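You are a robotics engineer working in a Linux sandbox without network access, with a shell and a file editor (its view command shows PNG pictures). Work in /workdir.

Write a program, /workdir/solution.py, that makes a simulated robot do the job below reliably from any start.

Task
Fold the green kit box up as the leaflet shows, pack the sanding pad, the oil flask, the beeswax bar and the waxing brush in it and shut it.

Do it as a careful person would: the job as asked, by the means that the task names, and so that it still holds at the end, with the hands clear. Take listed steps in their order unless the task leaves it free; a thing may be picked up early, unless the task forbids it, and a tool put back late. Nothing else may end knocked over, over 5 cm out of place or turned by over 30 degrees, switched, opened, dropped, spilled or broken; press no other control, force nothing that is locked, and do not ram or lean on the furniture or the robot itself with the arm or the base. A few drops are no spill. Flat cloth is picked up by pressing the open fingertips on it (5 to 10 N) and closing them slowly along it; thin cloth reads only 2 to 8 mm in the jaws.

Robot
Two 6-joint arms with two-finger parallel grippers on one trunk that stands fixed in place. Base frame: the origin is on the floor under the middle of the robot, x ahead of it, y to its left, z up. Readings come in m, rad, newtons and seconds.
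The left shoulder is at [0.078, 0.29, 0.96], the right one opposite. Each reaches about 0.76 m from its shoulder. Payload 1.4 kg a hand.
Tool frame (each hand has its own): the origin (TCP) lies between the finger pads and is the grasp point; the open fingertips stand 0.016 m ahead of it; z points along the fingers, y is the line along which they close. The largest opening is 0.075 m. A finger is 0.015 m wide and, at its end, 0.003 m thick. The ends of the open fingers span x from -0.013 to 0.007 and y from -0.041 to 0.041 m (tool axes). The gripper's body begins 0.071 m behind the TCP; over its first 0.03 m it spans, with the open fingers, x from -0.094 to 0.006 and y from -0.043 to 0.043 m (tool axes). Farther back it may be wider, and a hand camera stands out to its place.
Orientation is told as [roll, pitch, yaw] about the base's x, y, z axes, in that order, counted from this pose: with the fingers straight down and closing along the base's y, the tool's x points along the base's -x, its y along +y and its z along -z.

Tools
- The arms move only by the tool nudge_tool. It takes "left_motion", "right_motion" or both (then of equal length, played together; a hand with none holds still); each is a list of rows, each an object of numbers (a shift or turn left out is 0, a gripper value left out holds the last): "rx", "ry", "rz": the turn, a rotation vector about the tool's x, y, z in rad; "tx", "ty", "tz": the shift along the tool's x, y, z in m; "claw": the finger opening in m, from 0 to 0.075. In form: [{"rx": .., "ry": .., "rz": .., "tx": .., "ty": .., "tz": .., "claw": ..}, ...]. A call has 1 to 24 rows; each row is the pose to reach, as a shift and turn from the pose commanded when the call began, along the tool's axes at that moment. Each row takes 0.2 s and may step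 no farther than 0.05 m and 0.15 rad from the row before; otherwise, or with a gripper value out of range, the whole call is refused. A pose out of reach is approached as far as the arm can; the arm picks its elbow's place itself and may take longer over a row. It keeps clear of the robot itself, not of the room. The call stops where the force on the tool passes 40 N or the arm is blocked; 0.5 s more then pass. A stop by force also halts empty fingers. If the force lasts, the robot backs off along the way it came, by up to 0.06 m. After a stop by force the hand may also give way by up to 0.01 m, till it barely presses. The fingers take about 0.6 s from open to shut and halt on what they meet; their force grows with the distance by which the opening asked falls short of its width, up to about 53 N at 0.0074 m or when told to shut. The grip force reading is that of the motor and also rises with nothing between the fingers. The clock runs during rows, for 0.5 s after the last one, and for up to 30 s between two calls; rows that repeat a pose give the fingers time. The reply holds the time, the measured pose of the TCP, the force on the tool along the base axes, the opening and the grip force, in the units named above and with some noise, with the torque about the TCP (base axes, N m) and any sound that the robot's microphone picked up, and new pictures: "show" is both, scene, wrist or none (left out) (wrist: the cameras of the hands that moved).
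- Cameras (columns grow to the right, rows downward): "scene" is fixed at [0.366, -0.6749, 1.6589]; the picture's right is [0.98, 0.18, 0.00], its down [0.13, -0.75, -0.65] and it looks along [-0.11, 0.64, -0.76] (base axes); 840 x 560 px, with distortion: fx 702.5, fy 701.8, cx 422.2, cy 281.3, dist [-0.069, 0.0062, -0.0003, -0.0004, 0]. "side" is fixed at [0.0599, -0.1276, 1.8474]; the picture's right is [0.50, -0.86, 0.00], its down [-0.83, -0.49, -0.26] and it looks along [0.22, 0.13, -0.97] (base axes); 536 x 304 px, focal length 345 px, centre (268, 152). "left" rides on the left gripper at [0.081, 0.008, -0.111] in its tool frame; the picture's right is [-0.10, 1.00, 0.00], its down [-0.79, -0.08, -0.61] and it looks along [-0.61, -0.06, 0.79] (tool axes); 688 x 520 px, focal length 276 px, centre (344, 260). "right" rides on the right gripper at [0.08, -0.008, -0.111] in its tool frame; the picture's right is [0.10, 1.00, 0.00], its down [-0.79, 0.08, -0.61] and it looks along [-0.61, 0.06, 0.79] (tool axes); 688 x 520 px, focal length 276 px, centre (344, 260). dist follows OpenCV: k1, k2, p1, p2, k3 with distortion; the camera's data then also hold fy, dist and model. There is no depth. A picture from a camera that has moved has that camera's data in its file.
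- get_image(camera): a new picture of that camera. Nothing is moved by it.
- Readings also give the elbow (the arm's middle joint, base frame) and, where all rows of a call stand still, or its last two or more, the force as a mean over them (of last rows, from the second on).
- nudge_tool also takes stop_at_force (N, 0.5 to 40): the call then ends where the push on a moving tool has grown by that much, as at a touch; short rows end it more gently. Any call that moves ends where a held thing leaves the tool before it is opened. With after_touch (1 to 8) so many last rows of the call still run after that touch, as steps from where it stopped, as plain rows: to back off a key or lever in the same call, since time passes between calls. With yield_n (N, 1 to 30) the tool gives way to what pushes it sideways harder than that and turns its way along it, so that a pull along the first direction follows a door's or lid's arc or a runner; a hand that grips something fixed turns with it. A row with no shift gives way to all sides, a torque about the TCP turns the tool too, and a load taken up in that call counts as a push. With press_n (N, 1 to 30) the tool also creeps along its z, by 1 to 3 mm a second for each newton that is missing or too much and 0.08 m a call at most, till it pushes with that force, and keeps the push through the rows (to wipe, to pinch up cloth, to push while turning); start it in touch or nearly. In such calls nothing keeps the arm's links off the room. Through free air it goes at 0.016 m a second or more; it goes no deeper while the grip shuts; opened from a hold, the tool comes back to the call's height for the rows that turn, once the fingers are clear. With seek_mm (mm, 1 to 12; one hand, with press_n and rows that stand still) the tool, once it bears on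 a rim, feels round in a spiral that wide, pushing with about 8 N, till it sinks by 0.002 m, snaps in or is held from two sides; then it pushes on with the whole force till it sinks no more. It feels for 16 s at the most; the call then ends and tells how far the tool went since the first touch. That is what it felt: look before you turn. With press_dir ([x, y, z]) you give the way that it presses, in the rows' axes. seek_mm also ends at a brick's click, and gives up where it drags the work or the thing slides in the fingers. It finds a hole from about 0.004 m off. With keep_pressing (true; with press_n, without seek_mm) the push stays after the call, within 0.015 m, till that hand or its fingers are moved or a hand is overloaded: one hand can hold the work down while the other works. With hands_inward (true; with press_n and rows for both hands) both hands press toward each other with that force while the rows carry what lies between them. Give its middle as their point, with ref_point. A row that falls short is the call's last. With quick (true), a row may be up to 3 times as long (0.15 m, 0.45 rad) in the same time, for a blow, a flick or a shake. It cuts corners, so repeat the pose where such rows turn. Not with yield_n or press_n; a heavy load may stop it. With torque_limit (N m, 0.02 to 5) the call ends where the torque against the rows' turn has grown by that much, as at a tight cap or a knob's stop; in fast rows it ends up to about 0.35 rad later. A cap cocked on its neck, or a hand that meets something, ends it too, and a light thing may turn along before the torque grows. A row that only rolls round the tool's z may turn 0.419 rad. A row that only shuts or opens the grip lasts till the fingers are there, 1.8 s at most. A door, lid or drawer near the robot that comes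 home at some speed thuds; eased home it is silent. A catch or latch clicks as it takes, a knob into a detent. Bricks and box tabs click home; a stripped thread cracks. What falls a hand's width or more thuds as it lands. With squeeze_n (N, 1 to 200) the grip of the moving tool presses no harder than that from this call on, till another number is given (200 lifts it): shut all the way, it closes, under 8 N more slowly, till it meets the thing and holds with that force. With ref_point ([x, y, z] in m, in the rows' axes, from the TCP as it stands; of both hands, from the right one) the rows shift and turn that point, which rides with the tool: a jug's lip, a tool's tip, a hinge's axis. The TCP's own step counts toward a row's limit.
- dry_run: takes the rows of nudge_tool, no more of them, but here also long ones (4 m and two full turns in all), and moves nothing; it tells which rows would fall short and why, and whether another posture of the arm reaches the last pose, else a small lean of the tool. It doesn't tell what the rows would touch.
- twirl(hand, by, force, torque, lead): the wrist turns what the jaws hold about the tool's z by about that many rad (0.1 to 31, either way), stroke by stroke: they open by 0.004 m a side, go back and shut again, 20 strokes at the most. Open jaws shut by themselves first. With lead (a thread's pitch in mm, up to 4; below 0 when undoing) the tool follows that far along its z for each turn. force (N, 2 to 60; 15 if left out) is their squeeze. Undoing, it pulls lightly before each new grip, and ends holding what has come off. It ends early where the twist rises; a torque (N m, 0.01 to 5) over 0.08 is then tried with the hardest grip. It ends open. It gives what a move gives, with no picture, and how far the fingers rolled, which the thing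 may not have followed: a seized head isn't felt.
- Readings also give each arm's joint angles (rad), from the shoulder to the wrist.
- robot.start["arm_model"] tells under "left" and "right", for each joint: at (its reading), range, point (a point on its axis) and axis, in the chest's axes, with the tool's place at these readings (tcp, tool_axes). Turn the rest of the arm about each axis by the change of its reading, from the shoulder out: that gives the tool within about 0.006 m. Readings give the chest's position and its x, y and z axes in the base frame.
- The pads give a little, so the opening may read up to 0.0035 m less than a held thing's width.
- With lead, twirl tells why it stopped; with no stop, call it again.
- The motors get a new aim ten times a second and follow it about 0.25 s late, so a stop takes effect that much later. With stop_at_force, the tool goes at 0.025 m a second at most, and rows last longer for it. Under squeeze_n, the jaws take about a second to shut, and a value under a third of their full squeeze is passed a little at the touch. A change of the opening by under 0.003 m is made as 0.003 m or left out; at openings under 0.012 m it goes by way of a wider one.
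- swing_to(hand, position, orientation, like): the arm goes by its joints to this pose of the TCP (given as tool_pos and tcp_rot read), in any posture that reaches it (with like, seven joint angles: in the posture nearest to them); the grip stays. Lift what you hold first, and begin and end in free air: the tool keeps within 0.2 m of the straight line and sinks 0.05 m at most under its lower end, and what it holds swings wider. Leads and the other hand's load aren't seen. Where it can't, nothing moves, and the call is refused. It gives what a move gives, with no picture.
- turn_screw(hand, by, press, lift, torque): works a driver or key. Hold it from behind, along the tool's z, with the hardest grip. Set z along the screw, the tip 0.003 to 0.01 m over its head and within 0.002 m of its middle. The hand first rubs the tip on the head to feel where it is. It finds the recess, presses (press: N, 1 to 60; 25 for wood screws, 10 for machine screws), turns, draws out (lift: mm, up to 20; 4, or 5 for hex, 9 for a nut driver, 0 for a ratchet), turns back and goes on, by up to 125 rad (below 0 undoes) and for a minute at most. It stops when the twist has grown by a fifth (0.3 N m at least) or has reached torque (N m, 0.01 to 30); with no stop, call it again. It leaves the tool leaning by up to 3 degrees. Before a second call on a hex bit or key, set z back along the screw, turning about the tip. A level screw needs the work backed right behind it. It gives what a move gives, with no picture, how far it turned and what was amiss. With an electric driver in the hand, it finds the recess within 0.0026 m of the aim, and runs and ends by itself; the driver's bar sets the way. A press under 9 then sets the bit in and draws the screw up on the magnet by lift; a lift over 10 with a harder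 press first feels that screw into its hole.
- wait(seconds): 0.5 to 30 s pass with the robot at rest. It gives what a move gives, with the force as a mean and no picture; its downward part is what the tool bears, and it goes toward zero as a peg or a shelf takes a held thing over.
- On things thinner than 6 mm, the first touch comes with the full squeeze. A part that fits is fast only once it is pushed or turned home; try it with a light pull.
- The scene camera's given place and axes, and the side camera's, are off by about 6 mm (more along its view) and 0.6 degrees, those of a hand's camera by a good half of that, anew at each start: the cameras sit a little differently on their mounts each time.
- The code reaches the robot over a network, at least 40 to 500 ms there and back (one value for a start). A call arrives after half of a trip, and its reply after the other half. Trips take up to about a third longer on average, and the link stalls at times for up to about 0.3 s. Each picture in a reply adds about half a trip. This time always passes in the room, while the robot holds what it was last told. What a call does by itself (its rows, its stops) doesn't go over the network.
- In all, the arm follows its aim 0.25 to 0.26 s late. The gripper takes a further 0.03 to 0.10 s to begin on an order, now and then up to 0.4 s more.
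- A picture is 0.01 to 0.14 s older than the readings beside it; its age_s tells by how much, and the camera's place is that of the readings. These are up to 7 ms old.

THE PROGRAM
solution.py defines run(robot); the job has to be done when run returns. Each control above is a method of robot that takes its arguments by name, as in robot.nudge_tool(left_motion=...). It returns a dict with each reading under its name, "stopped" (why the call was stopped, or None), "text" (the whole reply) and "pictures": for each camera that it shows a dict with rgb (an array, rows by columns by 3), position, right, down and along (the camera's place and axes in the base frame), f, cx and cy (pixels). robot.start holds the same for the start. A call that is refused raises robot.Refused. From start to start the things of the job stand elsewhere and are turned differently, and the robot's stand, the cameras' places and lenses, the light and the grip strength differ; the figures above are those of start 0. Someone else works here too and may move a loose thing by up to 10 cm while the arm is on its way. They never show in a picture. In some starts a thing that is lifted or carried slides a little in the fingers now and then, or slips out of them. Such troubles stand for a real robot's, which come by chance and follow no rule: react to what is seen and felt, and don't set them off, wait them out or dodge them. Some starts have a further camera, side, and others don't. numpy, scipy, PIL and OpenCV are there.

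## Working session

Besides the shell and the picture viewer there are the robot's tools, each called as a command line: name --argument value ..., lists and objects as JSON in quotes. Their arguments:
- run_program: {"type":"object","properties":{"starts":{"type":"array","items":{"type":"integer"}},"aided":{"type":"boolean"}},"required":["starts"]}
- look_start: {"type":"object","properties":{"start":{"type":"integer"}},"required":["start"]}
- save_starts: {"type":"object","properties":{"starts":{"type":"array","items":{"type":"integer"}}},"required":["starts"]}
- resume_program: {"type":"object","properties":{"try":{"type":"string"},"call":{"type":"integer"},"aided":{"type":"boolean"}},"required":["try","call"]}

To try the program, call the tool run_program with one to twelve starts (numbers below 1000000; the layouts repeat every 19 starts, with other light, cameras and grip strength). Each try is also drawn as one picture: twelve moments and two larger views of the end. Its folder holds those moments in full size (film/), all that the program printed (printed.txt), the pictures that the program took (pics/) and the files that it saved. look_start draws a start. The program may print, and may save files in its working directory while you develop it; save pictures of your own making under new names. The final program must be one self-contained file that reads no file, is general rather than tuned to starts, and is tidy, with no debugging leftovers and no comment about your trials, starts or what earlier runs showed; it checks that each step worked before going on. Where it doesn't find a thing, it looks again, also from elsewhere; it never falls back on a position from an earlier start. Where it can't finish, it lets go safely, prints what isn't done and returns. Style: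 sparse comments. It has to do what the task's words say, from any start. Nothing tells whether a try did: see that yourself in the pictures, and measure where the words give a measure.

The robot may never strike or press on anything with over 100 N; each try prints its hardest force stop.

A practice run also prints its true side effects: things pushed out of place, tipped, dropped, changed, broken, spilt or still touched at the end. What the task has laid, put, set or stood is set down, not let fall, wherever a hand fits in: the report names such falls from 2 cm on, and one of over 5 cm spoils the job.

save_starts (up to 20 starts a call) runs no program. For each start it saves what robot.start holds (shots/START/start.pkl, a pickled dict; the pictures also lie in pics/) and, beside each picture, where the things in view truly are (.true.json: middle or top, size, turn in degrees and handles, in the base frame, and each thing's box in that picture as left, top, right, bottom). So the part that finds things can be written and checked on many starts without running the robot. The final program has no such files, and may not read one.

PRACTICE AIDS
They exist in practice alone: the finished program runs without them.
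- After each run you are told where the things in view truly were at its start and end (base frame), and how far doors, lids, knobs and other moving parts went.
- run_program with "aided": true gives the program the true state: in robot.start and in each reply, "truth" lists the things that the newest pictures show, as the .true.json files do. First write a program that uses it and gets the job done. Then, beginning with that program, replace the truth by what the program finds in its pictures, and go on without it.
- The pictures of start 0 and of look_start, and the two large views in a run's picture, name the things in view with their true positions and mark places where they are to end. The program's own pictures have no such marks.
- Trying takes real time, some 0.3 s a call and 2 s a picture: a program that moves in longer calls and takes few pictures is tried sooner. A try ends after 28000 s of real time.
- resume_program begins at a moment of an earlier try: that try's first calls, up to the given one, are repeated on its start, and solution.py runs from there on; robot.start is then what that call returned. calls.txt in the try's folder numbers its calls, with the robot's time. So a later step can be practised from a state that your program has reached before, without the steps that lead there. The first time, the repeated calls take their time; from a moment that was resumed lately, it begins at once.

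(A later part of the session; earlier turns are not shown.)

```bash
cd /workdir; ls runs | tail -14; wc -l src/*.py; for d in runs/057_*; do echo $d $(grep -c "fold the front wall" $d/log.txt) $(grep -c "ABORT AT\|SABOTAGE" $d/log.txt); done
```

```text
056_start141
056_start142
057_start117
057_start130
057_start133
057_start134
057_start135
057_start136
057_start137
057_start138
057_start139
057_start140
057_start141
057_start142
   134 src/arm.py
    82 src/box.py
     2 src/caldata.py
   133 src/dev.py
   368 src/eye.py
   464 src/fold.py
    59 src/geo.py
   117 src/items.py
   189 src/job.py
   103 src/kin.py
     8 src/p1.py
     5 src/p2.py
     2 src/p3.py
    12 src/p4.py
   314 src/pack.py
    94 src/place.py
   372 src/rig.py
   178 src/shut.py
   168 src/survey.py
  2804 total
runs/057_start117 1 1
runs/057_start130 1 1
runs/057_start133 1 1
runs/057_start134 2 2
runs/057_start135 1 1
runs/057_start136 3 2
runs/057_start137 1 1
runs/057_start138 1 1
runs/057_start139 1 1
runs/057_start140 2 2
runs/057_start141 2 2
runs/057_start142 2 1
```

```bash
cd /workdir; cat src/job.py src/pack.py
```

```text
# ---------------------------------------------------------------- the job
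ON_BASE = [('base', spot) for spot in ((0, -0.03), (0, 0.03), (0, -0.05), (0, 0.05), (0, 0), (0.04, 0), (-0.04, 0))]
ON_LID = [('lid', spot) for spot in ((0.02, 0), (0, 0), (0.02, 0.03), (0.02, -0.03), (0.05, 0), (-0.015, 0))]
ON_FLAT = [('lid', (0.09, 0)), ('lid', (0.04, 0))] + ON_BASE
SHUT_TRIES = 9
WING_PLACES = (0, 0.015, -0.015)
FLAP_PLACES = (0, 0.025, -0.025, 0.048, -0.048)


def any_angle(name, top=130, least=-12):
    return [{name: angle} for angle in range(least, top, 3)]


def persist(rig, what, done, action, check, tries=6):
    """Repeats an action till the check shows that it has worked."""
    for rig.tries in range(tries):
        if done():
            return
        try:
            action()
        except Setback as why:
            say('SETBACK', why)
            rig.clear()
        check()
    if not done():
        raise Trouble(f'could not {what}')


def lift_panel(rig, name, places, holds):
    persist(rig, 'lift the ' + name, lambda: rig.box.angles[name] > (14 if rig.tries < 2 else 9), lambda: peel(rig, [name], places, holds),
            lambda: inspect(rig, [any_angle(name, 60)]), 8)


def fold_panel(rig, name, top, enough, places, holds):
    def action():
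        if rig.box.angles[name] < 9:
            peel(rig, [name], places, holds)
        else:
            fold_over(rig, name, top + 3 * rig.tries, places, holds)

    def check():
        inspect(rig, [any_angle(name)] + [any_angle(ear, 12, -39) for ear in ears_of(name)])
    lift_panel(rig, name, places, holds)
    persist(rig, 'fold the ' + name, lambda: rig.box.angles[name] > enough - 2 * max(0, rig.tries - 1), action, check)


def far_first(rig, part):
    return sorted((f'left {part}', f'right {part}'), key=lambda name: -rig.box.frames[name][0, 3])


def get_ready(rig):
    pictures = [rig.sight.prepare(name, data) for name, data in rig.robot.start['pictures'].items()]
    if not find_box(rig, pictures):
        seek_box(rig)
    rig.leaflet = frame(turn(EY, 33), (rim(rig.box)[:, 0].max() + 0.02, rig.box.pose[1, 3], TABLE))
    find_leaflet(rig, pictures, 0.5)
    rig.edge = rig.leaflet[0, 3] - DEPTH
    for hand in HANDS:
        rig.travel(hand, home_pose(hand))
    rig.look('scene', 'side')
    for hand in HANDS:
        calibrate(rig, hand)
        if hand == 'right':
            find_items(rig, ITEMS)
        rig.travel(hand, home_pose(hand))
    ys = np.r_[rim(rig.box)[:, 1], [F[1, 3] for F in rig.items.values()]]
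    rig.span = ys.min(), ys.max()


def lift_inner_wall(rig):
    persist(rig, 'lift the inner wall', lambda: total_of(rig, FRONT) > (13 if rig.tries < 2 else 9), lambda: peel(rig, FRONT[1:], [0, 0.012, -0.012], ON_BASE),
            lambda: inspect(rig, [[{'wall top': angle / 3, 'inner wall': angle * 2 / 3} for angle in range(-6, 70, 3)]]), 8)


def fold_side(rig, name):
    fold_panel(rig, name, 153, 80, (0, 0.03, -0.03, 0.055, -0.055), ON_BASE)


def fold_sides(rig):
    names = far_first(rig, 'side')[::1 if rig.box.pose[0, 3] < 0.42 else -1]
    for name in names:
        fold_side(rig, name)
        square_up(rig)
    for name in names:
        fold_side(rig, name)


def fold_ears(rig, end):
    for name in far_first(rig, end + ' ear')[::-1]:
        persist(rig, 'fold the ' + name, lambda: rig.box.angles[name] > (80 if end == 'back' and rig.tries < 3 else 76), lambda: fold_ear(rig, name, ON_FLAT),
                lambda: inspect(rig, [any_angle(name, least=-39)]), 5)


def fold_front(rig):
    shapes = [dict(zip(FRONT, angles)) for angles in product(range(0, 91, 10), (8, 25, 45), range(15, 100, 12))] + [{name: LOCKED[name] for name in FRONT}]

    def check():
        if rig.clicks > 1:
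            rig.sight.expect(LOCKED, 1)
        else:
            inspect(rig, [shapes] + [any_angle(name, 140, 45) for name in ('left front ear', 'right front ear', *SIDES)])
    lift_inner_wall(rig)
    persist(rig, 'fold the front wall', lambda: total_of(rig, FRONT) > 262, lambda: roll_front(rig, ON_BASE), check, 7)


def fold_back(rig):
    def check():
        inspect(rig, [[{'back wall': wall, 'lid': lid} for wall, lid in product(range(-3, 43, 3), (0, 4, 9, 15, 22))], any_angle('flap', 60)])
    for name in far_first(rig, 'wing'):
        lift_panel(rig, name, WING_PLACES, ON_BASE)
    lift_panel(rig, 'flap', FLAP_PLACES, ON_BASE)
    persist(rig, 'raise the back wall', lambda: rig.box.angles['back wall'] > 9, lambda: raise_back(rig, ON_BASE), check)
    persist(rig, 'lay the lid back', lambda: rig.box.angles['back wall'] < 21.5 + 2 * rig.tries, lambda: lay_back(rig, ON_BASE), check)


def fold_lid(rig):
    """The hand that holds the lid may brush a wing outward, and such a wing would come down on the tray's rim."""
    wings = far_first(rig, 'wing')
    for _ in range(3):
        for name in wings:
            fold_panel(rig, name, 170, 85, WING_PLACES, ON_LID)
        fold_panel(rig, 'flap', 100, 42, FLAP_PLACES, ON_LID)
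        let_go(rig)
        for hand in HANDS:
            rig.travel(hand, home_pose(hand))
        inspect(rig, [any_angle('back wall', 60)])
        for name in wings:
            look_at_folds(rig, rig.worker, [name], [])
            inspect(rig, [any_angle(name, 110, 56)])
        if min(rig.box.angles[name] for name in wings) > 85:
            break


def free_back_wall(rig, least):
    """Back ears that have been brushed outward would jam the back wall."""
    for name in ('left back ear', 'right back ear'):
        def check():
            inspect(rig, [any_angle(name, 110, 50)])
        check()
        with suppress(Trouble):
            persist(rig, 'turn the ' + name + ' in', lambda: rig.box.angles[name] > (79 if rig.tries else least), lambda: fold_ear(rig, name, (), 102), check, 3)


def shut_box(rig):
    def action():
        tries = rig.tries
        if total_of(rig, BACK) > 164 and tries % 4:
            return press_lid(rig)
        if total_of(rig, BACK) < 140:
            square_up(rig)
        if rig.box.angles['back wall'] < 35:
            free_back_wall(rig, 90 if tries else 83)
        rig.tries = tries
        shut_lid(rig)
    rig.items = {}
    persist(rig, 'shut the lid', lambda: total_of(rig, BACK) > 178, action, lambda: see_lid(rig), SHUT_TRIES)


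def place_tray(rig):
    make_room(rig)
    square_up(rig)


JOB = (('finding the things', get_ready), ('lifting the inner wall', lift_inner_wall), ('the sides', fold_sides), ('the front ears', partial(fold_ears, end='front')),
       ('the front wall', fold_front), ('laying the box straight', place_tray), ('the back ears', partial(fold_ears, end='back')), ('the back wall', fold_back),
       ('the wings and the flap', fold_lid), ('packing', pack), ('shutting the lid', shut_box))


def attempt(rig, stage, tries=3):
    for left in reversed(range(tries)):
        try:
            return stage(rig)
        except Setback as why:
            say('SETBACK in stage', why)
            if not left:
                raise
            rig.clear()


def run(robot):
    rig = Rig(robot)
    for done, (_, stage) in enumerate(JOB):
        try:
            attempt(rig, stage)
        except Exception as why:
            print(f'Stopped: {why}. Not done: ' + ', '.join(what for what, _ in JOB[done:]) + '.')
            return rig.clear()


# ---------------------------------------------------------------- packing
ROOM = np.array([(-0.085, -0.072), (0.085, 0.06)])  # of the tray's floor, clear of where the wings and the flap come down
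BERTHS = [(x, y) for y in (0.022, -0.031) for x in (0.04, -0.04)]
SQUEEZE = 28


def corners(name, F):
    return apply(F, list(product(*zip(ITEMS[name].low, ITEMS[name].high))))


def is_packed(rig, name):
    p = apply(inv(rig.box.pose), corners(name, rig.items[name]))[:, :2]
    return (p > ROOM[0]).all() and (p < ROOM[1]).all()


def filling(name, F):
    """The item as spheres."""
    item = ITEMS[name]
    pts = list(product(np.linspace(-1, 1, 5) * (item.high[0] - 0.008), np.linspace(-1, 1, 3) * (item.high[1] - 0.008), [0.01]))
    return np.c_[apply(F, pts), np.full(len(pts), 0.009)]


def berths(rig, name):
    """Free places in the tray, each with a dislike: those of two rows of two, else any other, else on top of the rest."""
    floor = rig.box.pose @ frame(p=CARD * EZ)
    rows = [(-20 * y, floor @ frame(p=(x, y, 0))) for x, y in BERTHS]
    others = [(2.0, floor @ frame(turn(EZ, yaw), (x, y, 0))) for x, y, yaw in product(np.linspace(-0.06, 0.06, 7), np.linspace(-0.045, 0.035, 6), (0, 90))]
    for places in (rows, others):
        places = [(dislike, F) for dislike, F in places if rig.item_gaps(filling(name, F)).min() > 0.001
                  and (np.abs(apply(inv(floor), corners(name, F))[:, :2] - ROOM.mean(0)) < np.diff(ROOM, axis=0) / 2 - 0.004).all()]
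        if places:
            return places[:8]
    return [(0.0, F @ frame(p=ITEMS[under].height * EZ)) for under, F in rig.items.items() if under != name and is_packed(rig, under)]


def way_stations(rig):
    """Free places on the table."""
    places = []
    for x, y in product(np.arange(rig.edge + 0.06, rig.leaflet[0, 3] - 0.05, 0.04), np.arange(rig.span[0], rig.span[1] - 0.04, 0.04)):
        column = np.array([(x, y, TABLE + z, 0.04) for z in np.arange(0.01, 0.15, 0.03)])
        if min(gaps(column).min() for gaps in (rig.box.gaps, rig.item_gaps, rig.leaflet_gaps)) > 0.015:
            places += [frame(turn(EZ, yaw), (x, y, TABLE)) for yaw in range(0, 180, 45)]
    return places


def grip_pose(name, grip):
    """The hand's pose in the item's frame, and the item's width between the jaws."""
    item, (yaw, pitch, roll) = ITEMS[name], grip
    width, middle = (item.width, item.middle) if yaw % 180 == 0 else (item.length, 0.0)
    T = at_point(turn(EZ, yaw) @ DOWN @ turn(EY, pitch) @ turn(EX, roll), (middle, 0, 0.01), (-0.001, 0, 0.008))
    return shifted(T, EZ * (0.003 - apply(T, finger_points(width + 0.008, 0))[:, 2].min())), width


def taking(name, F, grip, lift=0.0, room=0.022):
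    T, width = grip_pose(name, grip)
    return Step(shifted(F @ T, lift * EZ), min(OPEN, width + room), exempt=0.012)


def leaving(name, hand, grip, place, lift=0.0, slip=0.0):
    """Where the reach asks for it, the hand leans toward its arm, and the item comes down on an edge."""
    G, flip, lean = place
    own, width = grip_pose(name, grip)
    own = shifted(own, -slip * EX)
    F = frame(turn(unit(np.cross(EZ, BASES[hand] - G[:3, 3])), lean) @ G[:3, :3] @ turn(EZ, flip), G[:3, 3])
    lowest = min(corners(name, F)[:, 2].min(), apply(F @ own, finger_points(width + 0.008, 0))[:, 2].min() - 0.002)
    return Step(shifted(F @ own, (G[2, 3] - lowest + lift) * EZ), min(OPEN, width + 0.01), exempt=0.012, spare=0.005)


class Porter:
    """Weighs the ways to carry an item. A plan is a hand, its grip and a place."""

    def __init__(self, rig, name):
        self.rig, self.name = rig, name
        self.rivals = {hand: rig.swept(other(hand), [Step(home_pose(other(hand)))]) for hand in HANDS}
        self.across = [((pitch / 25) ** 2 + (roll / 4.5) ** 2 + rig.tries * rig.dice.random(), (yaw, pitch, roll))
                       for yaw, pitch, roll in product((0, 180), (0, 12, -12, 22, -22, 30, -30, -40), (0, 10, -10))]
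        self.lengthwise = [(10 + (pitch / 25) ** 2 + rig.tries * rig.dice.random(), (yaw, pitch, 0))
                           for yaw, pitch in product((90, 270), (0, 15, -15, 30, -30, 40, -40, -50, -60)) if ITEMS[name].length < 0.069]

    def setting(self, places):
        """Gives for a hand and its grip the best of these places, and its cost."""
        options = [(dislike + (lean / 11) ** 2, (G, flip, lean)) for dislike, G in places for flip in (0, 180) for lean in (0, 13, 25)]
        return cache(lambda hand, grip: self.rig.choose(hand, options, lambda place: [leaving(self.name, hand, grip, place, lift) for lift in (0, 0.045)],
                                                        self.rivals[hand], 30))

    def is_open(self, F, grip):
        """Whether the fingers get down to the item without any card coming between them."""
        above, down = (taking(self.name, F, grip, lift) for lift in (0.08, 0.003))
        return not any(pierces(self.rig.box, [above.T, down.T], width) for width in (0, down.claw / 2, down.claw + 0.008))

    def best(self, F, grips, setting, ceiling):
        plan = None
        for hand, (dislike, grip) in product(HANDS[::-1], sorted(grips)):
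            cost = dislike + self.rig.cost(hand, [taking(self.name, F, grip)], self.rivals[hand], ceiling - dislike)
            if cost < ceiling and self.is_open(F, grip) and cost + setting(hand, grip)[1] < ceiling and setting(hand, grip)[0]:
                ceiling, plan = cost + setting(hand, grip)[1], (hand, grip, setting(hand, grip)[0])
        return ceiling, plan

    def to_tray(self):
        """The cost and the plan of getting the item into the tray, or else to where it can be taken there from."""
        rig, name = self.rig, self.name
        F, into_tray = rig.items[name], self.setting(berths(rig, name))
        cost, plan = self.best(F, self.across, into_tray, 18 + 8 * rig.tries)
        if cost > 6.5:
            level = [option for option in self.across if option[1][2] == 0]
            stations = [(self.best(G, level, into_tray, min(12, cost - 3)), G) for G in way_stations(rig)]
            stations = [(onward + 2, G) for (onward, found), G in stations if found]
            cost, plan = min((cost, plan), self.best(F, self.across + self.lengthwise, self.setting(stations), cost), key=lambda pair: pair[0])
        if plan: say(f'{plan[0][0]} carry {name}', plan[1], (apply(inv(rig.box.pose), plan[2][0][:3, 3])[:2] * 1000).round(), plan[2][1:], f'cost {cost:.1f}')
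        return cost, plan

    def aside(self, goal):
        """The plan that gets the item well away from where the box is to lie."""
        box, places = self.rig.box.moved(goal), []
        for G in way_stations(self.rig):
            room = box.gaps(filling(self.name, G)).min()
            if room > 0.03:
                places.append((max(0, 0.07 - room) / 0.015 + ((G[0, 3] - 0.38) / 0.1) ** 2, G))
        cost, plan = self.best(self.rig.items[self.name], self.across, self.setting(places), 18)
        if plan: say(f'{plan[0][0]} carry {self.name} aside', plan[1], (plan[2][0][:2, 3] * 1000).round(), plan[2][1:], f'cost {cost:.1f}')
        return plan


def draw_nearer(rig, name):
    """Hooks the shut fingers over an item that can't be gripped where it lies, and draws it toward the arm."""
    item, hand = ITEMS[name], HANDS[int(rig.items[name][1, 3] < 0)]

    def hooked(option, drawn=0.0, lift=0.0, down=0.0):
        aside, swing, lean, roll, over = option
        F = rig.items[name]
        home = deg(np.arctan2(*(BASES[hand] - F[:3, 3])[1::-1]))
        way, R = turn(EZ, home + aside) @ EX, turn(EZ, home + swing) @ turn(EY, lean) @ turn(EZ, roll) @ DOWN
        rim = (item.high[:2] / (np.abs(way @ F[:3, :2]) + 1e-6)).min() * (over > 0)
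        own = (0.004 if R[2, 0] < 0 else -0.003, 0, TIP_Z - over)
        return Step(at_point(R, F[:3, 3] + (item.height + lift) * EZ + (drawn - rim) * way, own), 0.0, -down * (EZ - 0.4 * way * (drawn > 0)), own)

    def free(option):
        path = [shifted(rig.items[name], hooked(option, drawn).T[:3, 3] - hooked(option).T[:3, 3]) for drawn in (0.03, 0.06, 0.09)]
        return all(min(rig.item_gaps(filling(name, F)).min(), rig.box.gaps(filling(name, F)).min(), F[0, 3] - rig.edge - 0.05) > 0 for F in path)

    options = [((aside / 20) ** 2 + (swing / 25) ** 2 + (lean / 50) ** 2 + 4 * (not over) + rig.tries * rig.dice.random(), (aside, swing, lean, roll, over))
               for aside, swing, lean, roll, over in product((0, 20, -20, 40, -40), (0, 15, -15), (20, 35, 45, 53, 61), range(0, 360, 45), (0.011, 0))]
    option, cost = rig.choose(hand, [pair for pair in options if free(pair[1])], lambda o: [hooked(o, 0, 0.02), hooked(o, 0, 0, 5), hooked(o, 0.09)])
    if option is None:
        raise Setback(f'no way to get at the {name}')
    say(f'{hand[0]} draw {name}', option, f'cost {cost:.1f}')
    rig.worker = hand
    rig.park(other(hand))
    rig.travel(hand, hooked(option, 0, 0.03).T, 0.0)
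    see_items(rig, hand, [name], 3.5)
    rig.follow(hand, [hooked(option, 0, lift) for lift in (0.02, 0.008, 0.003)], limit=2)
    rig.send({hand: [hooked(option, 0, 0, down) for down in (2, 4, 5)] + [hooked(option, drawn, 0, 5) for drawn in np.arange(0.005, 0.091, 0.007)]})
    rig.trace(hand, hooked(option, 0.09))
    rig.ease(hand, [hooked(option, 0.088, lift) for lift in (0, 0.01, 0.03, 0.05)], rows=4)
    rig.items[name] = shifted(rig.items[name], hooked(option, 0.085).T[:3, 3] - hooked(option).T[:3, 3])


def pick_up(rig, name, hand, grip):
    """Grips the item, and tells whether it lay the other way round than thought."""
    arm, item, planned = rig.arms[hand], ITEMS[name], rig.items[name]
    rig.park(other(hand))
    above = taking(name, planned, grip, 0.04)
    rig.travel(hand, above.T, above.claw)
    if find_leaflet(rig, rig.pictures(hand, 'scene', 'side')):
        raise Setback('the leaflet has moved')
    for lift in (0.022, None):
        seen = see_items(rig, hand, [name], 3.5).get(name)
        if seen is None and lift:
            raise Setback(f'the {name} is not where it was')
        if seen is not None:
            backward = seen[:3, 0] @ planned[:3, 0] < 0
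            F = seen @ item.reversed if backward else seen
        if np.linalg.norm(F[:3, 3] - planned[:3, 3]) > 0.03 or F[:3, 0] @ planned[:3, 0] < 0.95:
            raise Setback(f'the {name} has moved')
        if lift:
            rig.follow(hand, [taking(name, F, grip, lift)] * 2, limit=3)
    rig.follow(hand, [taking(name, F, grip, lift) for lift in (0.012, 0.003, 0)], limit=2)
    rig.trace(hand, taking(name, F, grip))
    if (tip_of(arm.pose) - tip_of(arm.goal))[2] > 0.008:
        raise Setback(f'a finger has come down on the {name}')
    rig.send({hand: [Step(arm.goal, 0.0)]}, rest=2, squeeze_n=SQUEEZE)
    rig.ease(hand, [Step(arm.goal)], rows=2)
    say('  grip', round(arm.width * 1000), arm.grip)
    if arm.width < 0.008:
        raise Setback(f'the jaws missed the {name}')
    rig.carrying = hand, apply(inv(arm.goal), filling(name, F)[1::3, :3])
    return backward


def look_past(rig, name, hand, grip, backward, needs_box):
    """Looks at the box past the item in the hand. Gives by how much that lies farther along itself than the grip was meant."""
    item, picture, C = ITEMS[name], rig.pictures(hand)[0], rig.sight.camera(hand)
    F = rig.arms[hand].pose @ inv(grip_pose(name, grip)[0])
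    ends = item.reversed if backward else np.eye(4)
    match = Match(picture, C, rig.box, item, F, colours(picture))
    slip = max(np.arange(-0.02, 0.021, 0.002), key=lambda slip: match.score(F @ frame(p=slip * EX) @ ends) * (1 - 20 * slip ** 2))
    slip = slip * (match.fit(F @ frame(p=slip * EX) @ ends) > 0.15 and grip[0] % 180 == 0) + ends[0, 3]
    say(f'  slip {slip * 1000:.0f} fit {match.fit(F @ frame(p=(slip - ends[0, 3]) * EX) @ ends):.2f}', rig.true_slip(name, F))
    picture.hide(C, filling(name, F @ frame(p=slip * EX)), 0.006)
    rig.sight.loosen(0.002)
    if rig.sight.fit(picture) < 0.6 and needs_box and not rig.look('scene', 'side') and not find_box(rig, rig.pictures('scene', 'side') + [picture]):
        raise Setback('the box is not where it was')
    return slip


def set_down(rig, name, hand, grip, backward, place):
    def check():
        if arm.width < 0.008:
            raise Setback(f'the {name} has slipped out')

    arm, home = rig.arms[hand], inv(rig.box.pose) @ place[0]
    rig.send({hand: [Step(rig.raised(hand, arm.goal, height)) for height in (0.015, 0.03, 0.05)]})
    check()
    rig.travel(hand, rig.raised(hand, leaving(name, hand, grip, place).T, 0.09))
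    check()
    in_tray = np.abs(home[:2, 3]).max() < 0.07
    slip = look_past(rig, name, hand, grip, backward, in_tray)
    if in_tray:
        place = rig.box.pose @ home, *place[1:]
    if np.linalg.norm((tip_of(arm.goal) - tip_of(leaving(name, hand, grip, place).T))[:2]) > 0.05:
        rig.travel(hand, rig.raised(hand, leaving(name, hand, grip, place).T, 0.09))
    steps = [Step(leaving(name, hand, grip, place, lift, slip).T) for lift in (0.055, 0.035, 0.015, 0.004, 0)]
    rig.follow(hand, [step for step in steps if arm.joints_for(step.T)[1] < -0.003] or steps[-1:], limit=3)
    rig.trace(hand, steps[-1])
    check()
    if (tip_of(arm.pose) - tip_of(arm.goal))[2] > 0.016:
        raise Setback(f'the {name} does not go down')
    rig.carrying, rig.items[name] = None, place[0] @ frame(turn(EZ, place[1] + 180 * backward))
    rig.send({hand: [Step(arm.goal, arm.width + 0.012)]}, rest=2, squeeze_n=200)
    rig.ease(hand, [Step(rig.raised(hand, arm.goal, height)) for height in (0.012, 0.03, 0.05, 0.07)], rows=4)
    rig.wanted = None
    see_items(rig, hand, [name], 2)


def carry(rig, name, hand, grip, place):
    rig.worker = hand
    backward = pick_up(rig, name, hand, grip)
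    back = rig.items[name] @ frame(turn(EZ, 180 * backward)), 0, 0
    for goal in (place, place, back, back):
        try:
            return set_down(rig, name, hand, grip, backward, goal)
        except Setback as why:
            if not rig.carrying or rig.arms[hand].width < 0.008:
                raise
            say('SETBACK', why)
            rig.ease(hand, [Step(rig.arms[hand].goal)], rows=2)
    raise Setback(f'could not set the {name} down')


def make_room(rig):
    """Puts an item aside that keeps the box from a much better place."""
    let_go(rig)
    for rig.tries in range(3):
        rig.wanted = None
        now, trials = best_place(rig)[0], []
        for rig.wanted in ITEMS if now > 4 else ():
            trials.append((*best_place(rig), rig.wanted))
        cost, goal, rig.wanted = min(trials, key=lambda trial: trial[0], default=(now, None, None))
        plan = cost < now - 3 and goal is not None and Porter(rig, rig.wanted).aside(goal)
        if not plan:
            break
        try:
            carry(rig, rig.wanted, *plan)
        except Setback as why:
            say('SETBACK', why)
            rig.rise(rig.worker)
            find_items(rig, ITEMS)
    rig.wanted = None


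def make_way(rig):
    """Draws the box away from an item that lies too near it to be gripped."""
    packed = {name: inv(rig.box.pose) @ rig.items.pop(name) for name in ITEMS if is_packed(rig, name)}
    rig.wanted = None
    try:
        square_up(rig, 30)
    finally:
        rig.items.update({name: rig.box.pose @ F for name, F in packed.items()})


def pack(rig):
    let_go(rig)
    failures, unsure, cramped = dict.fromkeys(ITEMS, 0), list(ITEMS), set()
    for _ in range(22):
        try:
            find_items(rig, unsure)
            unsure = []
            if all(is_packed(rig, name) for name in ITEMS):
                look_down_at(rig, HANDS[int(rig.box.pose[1, 3] < 0)], rig.box.pose[:3, 3])
                see_items(rig, rig.worker, ITEMS)
            loose = [name for name in ITEMS if not is_packed(rig, name)]
            if not loose:
                return
            name = rig.wanted = min(loose, key=lambda name: (failures[name], -rig.items[name][1, 3]))
            rig.tries, unsure = failures[name], [name]
            failures[name] += 1
            cost, plan = Porter(rig, name).to_tray()
            if cost > 8 and rig.box.gaps(filling(name, rig.items[name])).min() < 0.05 and name not in cramped:
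                cramped.add(name)
                make_way(rig)
            elif plan:
                carry(rig, name, *plan)
                unsure = []
            elif rig.tries or len(loose) == 1:
                draw_nearer(rig, name)
            else:
                unsure = []
        except Setback as why:
            say('SETBACK', why)
            rig.rise(rig.worker)
        rig.wanted = None
    raise Trouble('could not pack the ' + ', the '.join(name for name in ITEMS if not is_packed(rig, name)))
```

```bash
cd /workdir; grep -v "^   [0-9]" runs/057_start137/log.txt | grep -n "" | sed -n '/carry/,$p' | cut -c1-220 | head -90; for d in runs/057_*; do grep ITEMS $d/log.txt | tail -1 | cut -c1-200; done
```

```text
93:l carry beeswax bar aside (180, 0, 0) [390. 338.] (180, 0) cost 2.3
94:  333 see l bar [-0. -1.] -1
95:  336 see l bar [-1. -1.] -1
96:  grip 34 27.3
97:  slip -2 fit 0.70 [-1.6 -0.1 11.2]
98:  353 see l bar [ 1. -0.] -0
99:GOAL [402.5 207.5] 0.0 fw=90 wt=88 iw=91 ls=89 lfe=90 lbe=-3 rs=89 rfe=90 rbe=-9 | 0.457 0.181 -174
100:l shift the box ('front wall', 0, 0, -1) cost 0.0 reach 0.0 {}
101:  355 look left 0.90 [-0.4  0.4  0.2] pose [-18.5  -4. ] -0.7 iw:95/91
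102:  364 look scene left 0.99 [-0.2 -5.   0.3] pose [-17.1  -3.7] 0.0 
103:MARK square2 364 t 646.9 fw=90 wt=86 iw=94 ls=89 lfe=90 lbe=-3 rs=89 rfe=90 rbe=-9 | 0.420 0.214 -180
104:  366 look right 0.86 [ 2.2  1.2 -1.2] pose [-18.8  -4.4] 0.2 
105:   holder right tip err [-10.7  -1.5  -6.3] load [ -0.1  -1.6 -12. ] F [ 1.   0.6 20.1]
106:l fold the right back ear ((0.047, 'left', 0, 0, 0, 0, 1), ('lid', (0.09, 0), -119, 38, 135)) cost 0.2 reach 0.0 {}
107:  370 look left 0.97 [-0.7  0.4  0.1] 
108:=> 384 fw=90 wt=86 iw=94 ls=89 lfe=90 lbe=-3 rs=89 rfe=90 rbe=84 | 0.420 0.214 -180 || m 6 v1  
109:   holder right tip err [-10.1  -0.9  -5.9] load [ -0.2  -1.8 -12.3] F [ 0.2 -1.2 18.8]
110:l fold the left back ear ((0.047, 'left', 14, 0, 0, 0, 1), None) cost -2.3 reach 0.2 {}
111:  387 look left 0.88 [ 0.  -0.6  0.2] 
112:=> 401 fw=90 wt=86 iw=94 ls=89 lfe=90 lbe=85 rs=89 rfe=90 rbe=84 | 0.420 0.214 -180 || m 11 v1  
113:MARK backears 401 t 716.0 fw=90 wt=86 iw=94 ls=89 lfe=90 lbe=85 rs=89 rfe=90 rbe=84 | 0.420 0.214 -180
114:  405 look left 0.83 [ 0.1  0.2 -0.4] pose [-18.1  -4.9] -0.0 
115:   holder left tip err [-10.4  -0.7  -5.6] load [ -0.6   0.9 -15.6] F [-4.2  1.7 22.2]
116:r lift the left wing ((-0.015, -15, 0, 50), ('base', (0, -0.03), 161, 38, 180)) cost 4.1 reach 1.1 {}
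117:  409 look right 0.92 [-2.7 -0.7 -0.1] pose [-17.5  -4.4] 0.5 
118:=> 420 fw=90 wt=85 iw=94 ls=89 lw=9 lfe=90 lbe=85 rs=89 rfe=90 rbe=84 | 0.421 0.214 -180 || m 19 v0 pose [-18.9  -4.6] 0.2  
119:   holder left tip err [-9.8 -0.9 -5.6] load [ -0.6   0.9 -15.6] F [-4.   1.8 20.6]
120:r lift the left wing ((-0.015, -15, 0, 50), None) cost 1.0 reach 0.9 {}
121:  422 look right 0.91 [-1.2  0.3  0.3] pose [-17.9  -4.5] 0.4 
122:  STOPPED stopped in row 7 (right hand): the arm was blocked (hand on something outside); the commanded pose is now the measured one
123:  STOP call 429 right rows 7 q [ 31.   43.  116.8 -28.7   6.  110.4] last [ 32.5  46.2 119.8 -16.    2.7 107.5]
124:  STOPPED stopped in row 3 (right hand): the arm was blocked (hand on something outside); the commanded pose is now the measured one
125:  STOP call 431 right rows 3 q [ 30.2  42.5 116.7 -29.6   5.2 110.3] last [ 30.6  46.3 119.1 -18.9   4.7 108.8]
126:SETBACK stopped in row 3 (right hand): the arm was blocked (hand on something outside); the commanded pose is now the measured one
127:  SWING left None
128:  SWING right None
129:=> 441 fw=90 wt=85 iw=94 ls=89 lw=24 lfe=90 lbe=85 rs=89 rfe=90 rbe=84 | 0.423 0.213 180 || m 24 v0 pose [-18.5  -4.1] -0.4  
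130:  443 look left 0.88 [ 0.5  0.8 -0.5] pose [-18.4  -4.5] -0.4 
131:   holder left tip err [-7.5 -0.9 -5.5] load [ -0.9   1.  -13.7] F [-1.3  1.6 20.8]
132:r lift the right wing ((0.015, 8, 0, 50), ('base', (0, -0.03), 161, 38, 180)) cost 0.6 reach 0.0 {}
133:  447 look right 0.92 [ 0.8 -3.2 -0.9] pose [-17.5  -2.6] -0.7 
134:=> 458 fw=90 wt=85 iw=94 ls=89 lw=24 lfe=90 lbe=85 rs=89 rw=6 rfe=90 rbe=84 | 0.423 0.213 -179 || m 17 v0 pose [-16.8  -2.7] -1.0  
135:   holder left tip err [-7.1 -1.  -5.6] load [ -1.6   1.1 -13.2] F [-1.9  1.6 20.4]
136:r lift the right wing ((0, 8, 0, 43), None) cost -2.4 reach 0.0 {}
137:  460 look right 0.91 [ 1.  -0.1 -0.2] pose [-16.6  -3. ] -1.0 
138:  STOPPED stopped in row 6 (right hand): the force on the tool passed its limit at 40 N (the readings are from after the stop); the commanded pose is now the measured one
139:  STOP call 467 right rows 6 q [ 40.3  72.3  43.4  78.8 -33.1 -55.4] last [ 39.5  78.8  41.2  77.7 -28.5 -59.7]
140:SETBACK the right hand did not go where it was told
141:  STOPPED stopped in row 2 (right hand): the force on the tool passed its limit at 40 N (the readings are from after the stop); the commanded pose is now the measured one
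142:  STOP call 470 right rows 4 q [ 41.5  73.4  38.2  78.4 -32.4 -51.4] last [ 42.   72.8  38.7  78.5 -32.8 -52.3]
143:  SWING right None
144:  SWING left None
145:  SWING left None
146:  SWING right None
147:=> 497 fw=90 wt=85 iw=94 ls=89 lw=24 lfe=90 lbe=84 rs=89 rw=19 rfe=90 rbe=84 | 0.435 0.230 -175 || m 15 v2 pose [-16.9  -2.2] -0.4  
148:  500 look left 0.90 [ 1.1  1.6 -0.2] pose [-17.5  -3.5] -0.4 
149:   holder left tip err [-9.7 -1.7 -5.6] load [  1.1   0.4 -15.8] F [-3.5  1.3 22.3]
150:r lift the flap ((-0.025, -15, 180, 43), ('base', (0, -0.03), 164, 38, 180)) cost 1.9 reach 0.0 {}
151:  504 look right 0.88 [-0.9 -1.3  0.5] pose [-17.5  -2.3] -0.2 
152:=> 515 fw=90 wt=85 iw=94 fl=14 ls=89 lw=24 lfe=90 lbe=84 rs=89 rw=19 rfe=90 rbe=84 | 0.436 0.230 -175 || m 8 v0 pose [-18.7  -2.3] -0.2 fl:17/14 
153:  519 look left 0.86 [-0.9 -0.3 -0.4] pose [-19.  -2.] -0.4 fl:17/14
154:   holder left tip err [-8.7  0.7 -5.4] load [ -1.4   0.3 -14.6] F [-3.  -0.4 21.5]
155:r raise the back wall ((0, 36, -15, -60, 0, 1), ('base', (0, 0.03), 173, 38, 180)) cost 2.0 reach 0.2 {}
156:  523 look right 0.96 [-1.9  1.7  0.3] pose [-18.6  -2.9] -0.1 
157:  SWING right None
158:SETBACK the right hand fell short of a pose
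159:  SWING right None
160:  SWING right None
161:  SWING right None
162:  SWING left None
163:=> 555 fw=90 wt=85 iw=94 bw=29 fl=15 ls=89 lw=24 lfe=90 lbe=85 rs=89 rw=19 rfe=90 rbe=84 | 0.440 0.276 -174 || m 1 v3 pose [-21.6 -48.9] -1.1 bw:36/29 
164:  557 look left 0.18 [ 0.2 -0.3 -0.1] pose [-21.6 -48.9] -1.1 bw:36/29
165:  559 look scene side 0.13 pose [-21.6 -48.9] -1.1 bw:36/29
166:  562 look scene side left 0.97 [-10.5 -43.9   0.1] pose [-16.5  -4.9] -0.1 
167:   holder left tip err [-4.9  4.7 -4.4] load [  1.4  -1.5 -18.7] F [ 0.4 -0.1 18.8]
168:r lay the lid back (('lid', (0.03, 0), 170, 38, 180), ('base', (0, -0.03), 144, 38, 225)) cost 0.1 reach 7.4 {}
169:  566 look right 0.81 [ 1.2 -3.6  0.6] pose [-17.2  -2.3] -0.0 
170:=> 572 fw=90 wt=85 iw=94 bw=4 fl=15 ls=89 lw=24 lfe=90 lbe=85 rs=89 rw=19 rfe=90 rbe=84 | 0.440 0.276 -173 || m 28 v0 pose [-17.   -2.4] -1.0 bw:-2/4 li:7/-1 
171:MARK back 572 t 1052.2 fw=90 wt=85 iw=94 bw=4 fl=15 ls=89 lw=24 lfe=90 lbe=85 rs=89 rw=19 rfe=90 rbe=84 | 0.440 0.276 -173
172:  577 look left 0.81 [-0.9  0.2 -0.2] pose [-15.8  -2.9] -1.2 bw:-1/5 li:7/-1
173:   holder left tip err [-6.6  2.6 -6.8] load [ -1.1   1.2 -13. ] F [ 0.1  0.9 17.5]
174:r fold the left wing ((-0.015, 25, -42, 0), ('lid', (0.02, 0), 135, 38, 225)) cost 6.2 reach 1.4 {'box': -6}
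175:  581 look right 0.93 [-2.2 -0.7  9.8] 
176:=> 609 fw=90 wt=85 iw=94 bw=5 fl=15 ls=89 lw=97 lfe=90 lbe=85 rs=89 rw=19 rfe=90 rbe=84 | 0.440 0.276 -174 tilt 5 || m 20 v0  
177:   holder left tip err [-6.4  2.6 -6.9] load [ -1.1   1.1 -13.7] F [ 0.5  1.3 16.3]
178:r fold the right wing ((0, -15, 15, 0), None) cost -2.3 reach 0.0 {'arm': -1}
179:  612 look right 0.87 [ 0.9 -0.8 -0.3] 
180:=> 640 fw=90 wt=85 iw=94 bw=5 fl=15 ls=89 lw=97 lfe=90 lbe=85 rs=89 rw=93 rfe=90 rbe=84 | 0.440 0.276 -173 tilt 5 || m 5 v0  
181:   holder left tip err [-6.3  2.3 -6.9] load [ -1.1   1.1 -13.9] F [ 0.   0.4 16.3]
182:r fold the flap ((0, -15, -15, 180), None) cost -2.3 reach 0.0 {}
ITEMS ('pad', array([38., 22., 12.])) ('flask', array([-40., -30.,  12.])) ('bar', array([ 40., -29.,  12.])) ('brush', array([-44.,  20.,  12.]))
ITEMS ('pad', array([-43.,  23.,  12.])) ('flask', array([39., 21., 12.])) ('bar', array([ 41., -31.,  12.])) ('brush', array([-45., -31.,  12.]))
ITEMS ('pad', array([ 37., -31.,  12.])) ('flask', array([38., 22., 12.])) ('bar', array([-42.,  21.,  12.])) ('brush', array([-40., -32.,  12.]))
ITEMS ('pad', array([42., 24., 12.])) ('flask', array([-40., -28.,  12.])) ('bar', array([ 37., -33.,  12.])) ('brush', array([-39.,  20.,  12.]))
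ITEMS ('pad', array([41., 26., 12.])) ('flask', array([-41., -32.,  12.])) ('bar', array([ 38., -29.,  12.])) ('brush', array([-45.,  22.,  12.]))
ITEMS ('pad', array([ 40., -31.,  12.])) ('flask', array([44., 26., 12.])) ('bar', array([-24.,  93.,   9.])) ('brush', array([-43., -29.,  12.]))
ITEMS ('pad', array([44., 24., 12.])) ('flask', array([-37., -30.,  12.])) ('bar', array([-48.,  21.,  12.])) ('brush', array([ 35., -31.,  12.]))
ITEMS ('pad', array([37., 25., 12.])) ('flask', array([ 40., -26.,  12.])) ('bar', array([-43.,  19.,  12.])) ('brush', array([-46., -29.,  12.]))
ITEMS ('pad', array([-41.,  24.,  12.])) ('flask', array([ 34., -31.,  12.])) ('bar', array([-46., -27.,  12.])) ('brush', array([32., 23., 12.]))
ITEMS ('pad', array([-41., -30.,  12.])) ('flask', array([-38.,  22.,  12.])) ('bar', array([ 32., -32.,  12.])) ('brush', array([35., 23., 12.]))
ITEMS ('pad', array([43., 22., 12.])) ('flask', array([-38., -31.,  12.])) ('bar', array([-41.,  22.,  12.])) ('brush', array([ 37., -29.,  12.]))
```

```bash
cd /workdir; cat src/survey.py | sed -n 1,170p
```

```text
# ---------------------------------------------------------------- getting to know the place
ALL_CAMERAS = ('scene', 'side') + HANDS
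DEPTH = 0.375  # of the table, in front of the leaflet


def find_box(rig, pictures):
    sight, before = rig.sight, rig.sight.x.copy()
    sight.locate([(picture, sight.camera(picture.camera)) for picture in pictures])
    found = max([sight.fit(picture) for picture in sorted(pictures, key=lambda picture: picture.camera in HANDS)]) > 0.6
    if not found:
        sight.x[:] = before
    return found


def seek_box(rig):
    rig.clear()
    for spot in ((0.4, 0.15), (0.4, 0), (0.45, 0.25)):
        if find_box(rig, rig.pictures(*ALL_CAMERAS)):
            return
        look_at(rig, 'left', (*spot, TABLE))
    raise Trouble('the box is not to be seen')


def find_leaflet(rig, pictures, leeway=0.16):
    """Seeks the line along which table turns into paper, round where the leaflet is thought to be. True if it stands elsewhere."""
    cell, length, was = 0.004, 105, rig.leaflet
    grid = np.stack(np.meshgrid(np.arange(-0.14, 0.2, cell), np.arange(-0.45, 0.45, cell), [0], indexing='ij'), -1)[:, :, 0]
    best, unmoved = (0.0, was), 0.0
    for yaw in np.arange(-30, 31, 1.5):
        pts = apply(frame(turn(EZ, yaw), was[:3, 3]), grid.reshape(-1, 3)).reshape(grid.shape)
        votes, weights = 0, 0.2
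        for picture in pictures:
            uv = picture.project(rig.sight.camera(picture.camera), pts.reshape(-1, 3)).reshape(*grid.shape[:2], 2)
            red, green, blue = (sample(picture.rgb[..., i], uv) + 5 for i in range(3))
            pale, clear = blue / np.maximum(red, green), sample(picture.clear, uv)
            step = np.clip(np.minimum(np.log(blue[4:] / blue[:-4]), 2 * (pale[4:] - pale[:-4])), -0.1, 0.3) * (red > green)[:-4]
            weight = clear[4:] * clear[:-4] * (1 if picture.camera == 'scene' else 0.4)
            votes, weights = votes + weight * (step - 0.03), weights + weight
        away, R = np.linalg.norm(grid[2:-2], axis=2), turn(EZ, yaw) @ turn(EY, 33)
        score = cv2.blur(votes / weights, (length, 3), borderType=cv2.BORDER_CONSTANT) * (0.86 - grid[2:-2, :, 0]) - 0.015 * away / leeway - (away > leeway)
        i, j = np.unravel_index(score.argmax(), score.shape)
        best = max(best, (score[i, j], frame(R, pts[i + 2, j])), key=lambda pair: pair[0])
        if rig.span and R[:, 1] @ was[:3, 1] > 0.997:
            unmoved = max(unmoved, score[away < 0.03].max())
    if best[0] > unmoved + 0.02:
        rig.leaflet = best[1]
    return rig.leaflet is not was


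def viewing(hand, target, option, aside=-0.01):
    swing, lean, roll, distance = option
    way = BASES[hand] - target
    R = turn(EZ, deg(np.arctan2(way[1], way[0])) + swing) @ turn(EY, lean) @ turn(EZ, 180 - swing + roll) @ DOWN
    return at_point(R, target, (aside, 0, distance))


def look_at(rig, hand, target, poorness=lambda C: 0.0, distances=(0.08, 0.12, 0.17)):
    """Brings the hand's camera over the target, where its view is the least poor."""
    arm, options = rig.arms[hand], []
    for option in product((0, 35, -35), (0, 17, 34, 50), (0, 40, -40, 80, -80), distances):
        T = viewing(hand, np.array(target), option, 0.02)
        if rig.reach_cost(hand, T)[0] < 3:
            effort = 4 * np.linalg.norm(T[:3, 3] - arm.pose[:3, 3]) + 0.4 * np.linalg.norm(logm(T[:3, :3].T @ arm.pose[:3, :3]))
            options.append((effort + poorness(T @ arm.camera_mount()) + rig.tries * rig.dice.random(), T))
    T, _ = rig.choose(hand, options, lambda T: [Step(T, OPEN)], rig.spheres(other(hand)), free=True)
    if T is not None:
        rig.travel(hand, T, OPEN)


def look_at_folds(rig, hand, names, before):
    """Goes to where the edges in the picture tell most about these folds, away from the places that it has looked from."""
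    box, lens, rival = rig.box, rig.sight.lenses[hand], rig.spheres(other(hand))[0]
    moved = [name for name in NAMES if set(names) & set(lineage(name))]

    def poorness(C):
        pts, _, across, owner = visible_edges(lens, C, box, moved)
        rays = (pts - C[:3, 3])[:, None] * np.linspace(0.2, 1, 9)[:, None] + C[:3, 3]
        free = gaps_between(np.c_[rays.reshape(-1, 3), np.full(rays.size // 3, 0.015)], rival).reshape(-1, 9).min(1) > 0
        shifts = edge_slopes(lens, C, box, pts, across, owner, False)[free][:, [8 + NAMES.index(name) for name in names]]
        telling = np.minimum(1, (2 * shifts) ** 2).sum(0).min()
        return 30 / (2 + telling) + sum(6 * np.exp(-(np.linalg.norm(C[:3, 3] - place) / 0.08) ** 2) for place in before)
    look_at(rig, hand, np.mean([apply(box.frames[name], PANELS[name].outline.mean(0)) for name in names], 0), poorness, (0.07, 0.11))


def inspect(rig, choices, sure=4.5):
    """Measures some folds, from further places till the pictures leave no doubt. Each choice is a list of guesses."""
    names, seen, before, hand = [name for guesses in choices for name in guesses[0]], [], [], rig.worker
    for left in (3, 2, 1, 0):
        rig.sight.loosen(0.002)
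        pictures = rig.sight.aligned(rig.pictures(hand, *([] if seen else ['scene'])), names)
        seen += pictures
        margin = min([rig.sight.decide(seen, guesses) for guesses in choices]) if seen else 0
        if margin > sure or not left:
            break
        before.append(rig.sight.camera(hand)[:3, 3])
        if left == 2 and not seen:
            seek_box(rig)
        if left == 1 and not rig.holder:
            hand = other(hand)
        look_at_folds(rig, hand, names, before)
    for picture in pictures:
        rig.sight.fit(picture)
    rig.checked(choices, margin, len(before))


def see_items(rig, hand, names, slant=1.45):
    """Notes and gives the poses of those items that the hand's camera shows well from where it is."""
    picture, found = rig.pictures(hand)[0], {}
    rig.sight.fit(picture)
    eye = rig.sight.camera(hand)[:3, 3]
    for name, (fit, pose) in spot_items(rig.sight, picture, names).items():
        was = rig.items.get(name, pose)
        packed = name in rig.items and name != rig.wanted and is_packed(rig, name)
        if fit > (0.55 if packed else 0.38) and np.linalg.norm(eye - pose[:3, 3]) < min(0.42, slant * (eye[2] - TABLE)):
            swapped = pose[:3, 0] @ was[:3, 0] < -0.8 and np.linalg.norm((pose - was)[:3, 3]) < 0.035  # an item's ends are easily mistaken
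            found[name] = pose @ ITEMS[name].reversed if swapped else pose
    rig.items.update(found)
    rig.spotted(found, hand)
    return found


def look_down_at(rig, hand, spot):
    if hand != rig.worker:
        rig.park(rig.worker)
    rig.worker = hand
    look_at(rig, hand, spot, lambda C: 20 * (1 + unit(spot - C[:3, 3])[2]) + 20 * abs(C[2, 3] - TABLE - 0.26))


def find_items(rig, names):
    """Looks for the items from near by: where they last were, where the fixed cameras show them, then all over the table."""
    missing = list(names)

    def spots():
        yield from (rig.items[name][:3, 3] for name in list(missing) if name in missing and name in rig.items)
        yield np.array([0.42, -0.2, TABLE])
        for hand in HANDS:
            rig.travel(hand, home_pose(hand))
        for picture in rig.pictures('scene', 'side'):
            yield from (pose[:3, 3] for name, (_, pose) in spot_items(rig.sight, picture, list(missing)).items() if name in missing)
        yield rig.box.pose[:3, 3]
        yield from (np.array([x, y, TABLE]) for y, x in product((-0.25, -0.05, 0.15, -0.42, 0.35), (0.62, 0.3, 0.46)))

    if rig.items and missing:
        for name in see_items(rig, rig.worker, missing):
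            missing.remove(name)
    for spot in spots() if missing else ():
        look_down_at(rig, HANDS[int(spot[1] < 0.05)], spot)
        for name in see_items(rig, rig.worker, missing, 1.45 + 0.6 * (spot[0] > 0.6)):
            missing.remove(name)
        if not missing:
            return
    if missing:
        raise Trouble('could not find the ' + ', the '.join(missing))


def calibrate(rig, hand):
    """The hand looks at the blank in several postures, which shows how far its readings are off."""
    s = 1 if hand == 'left' else -1
    for spot, wish in (((0, -0.03), (0, 0, 0)), ((0, -0.08), (-50 * s, 35, -70 * s)), ((0, -0.03), (0, 35, 0)), ((0, 0), (55 * s, 35, 80 * s)), ((0, -0.03), (0, 12, 95 * s))):
        target = apply(rig.box.pose, (*spot, 0))
        options = [(((np.array(change) / (25, 10, 25, 0.03)) ** 2).sum(), np.r_[wish, 0.11] + change)
                   for change in product((0, 25, -25), (0, 10, 20), (0, 25, -25), (0, 0.04))]
        option, _ = rig.choose(hand, options, lambda o: [Step(viewing(hand, target, o), OPEN)], rig.spheres(other(hand)), 12, True)
        if option is not None:
            rig.travel(hand, viewing(hand, target, option), OPEN)
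            rig.look(hand)
```

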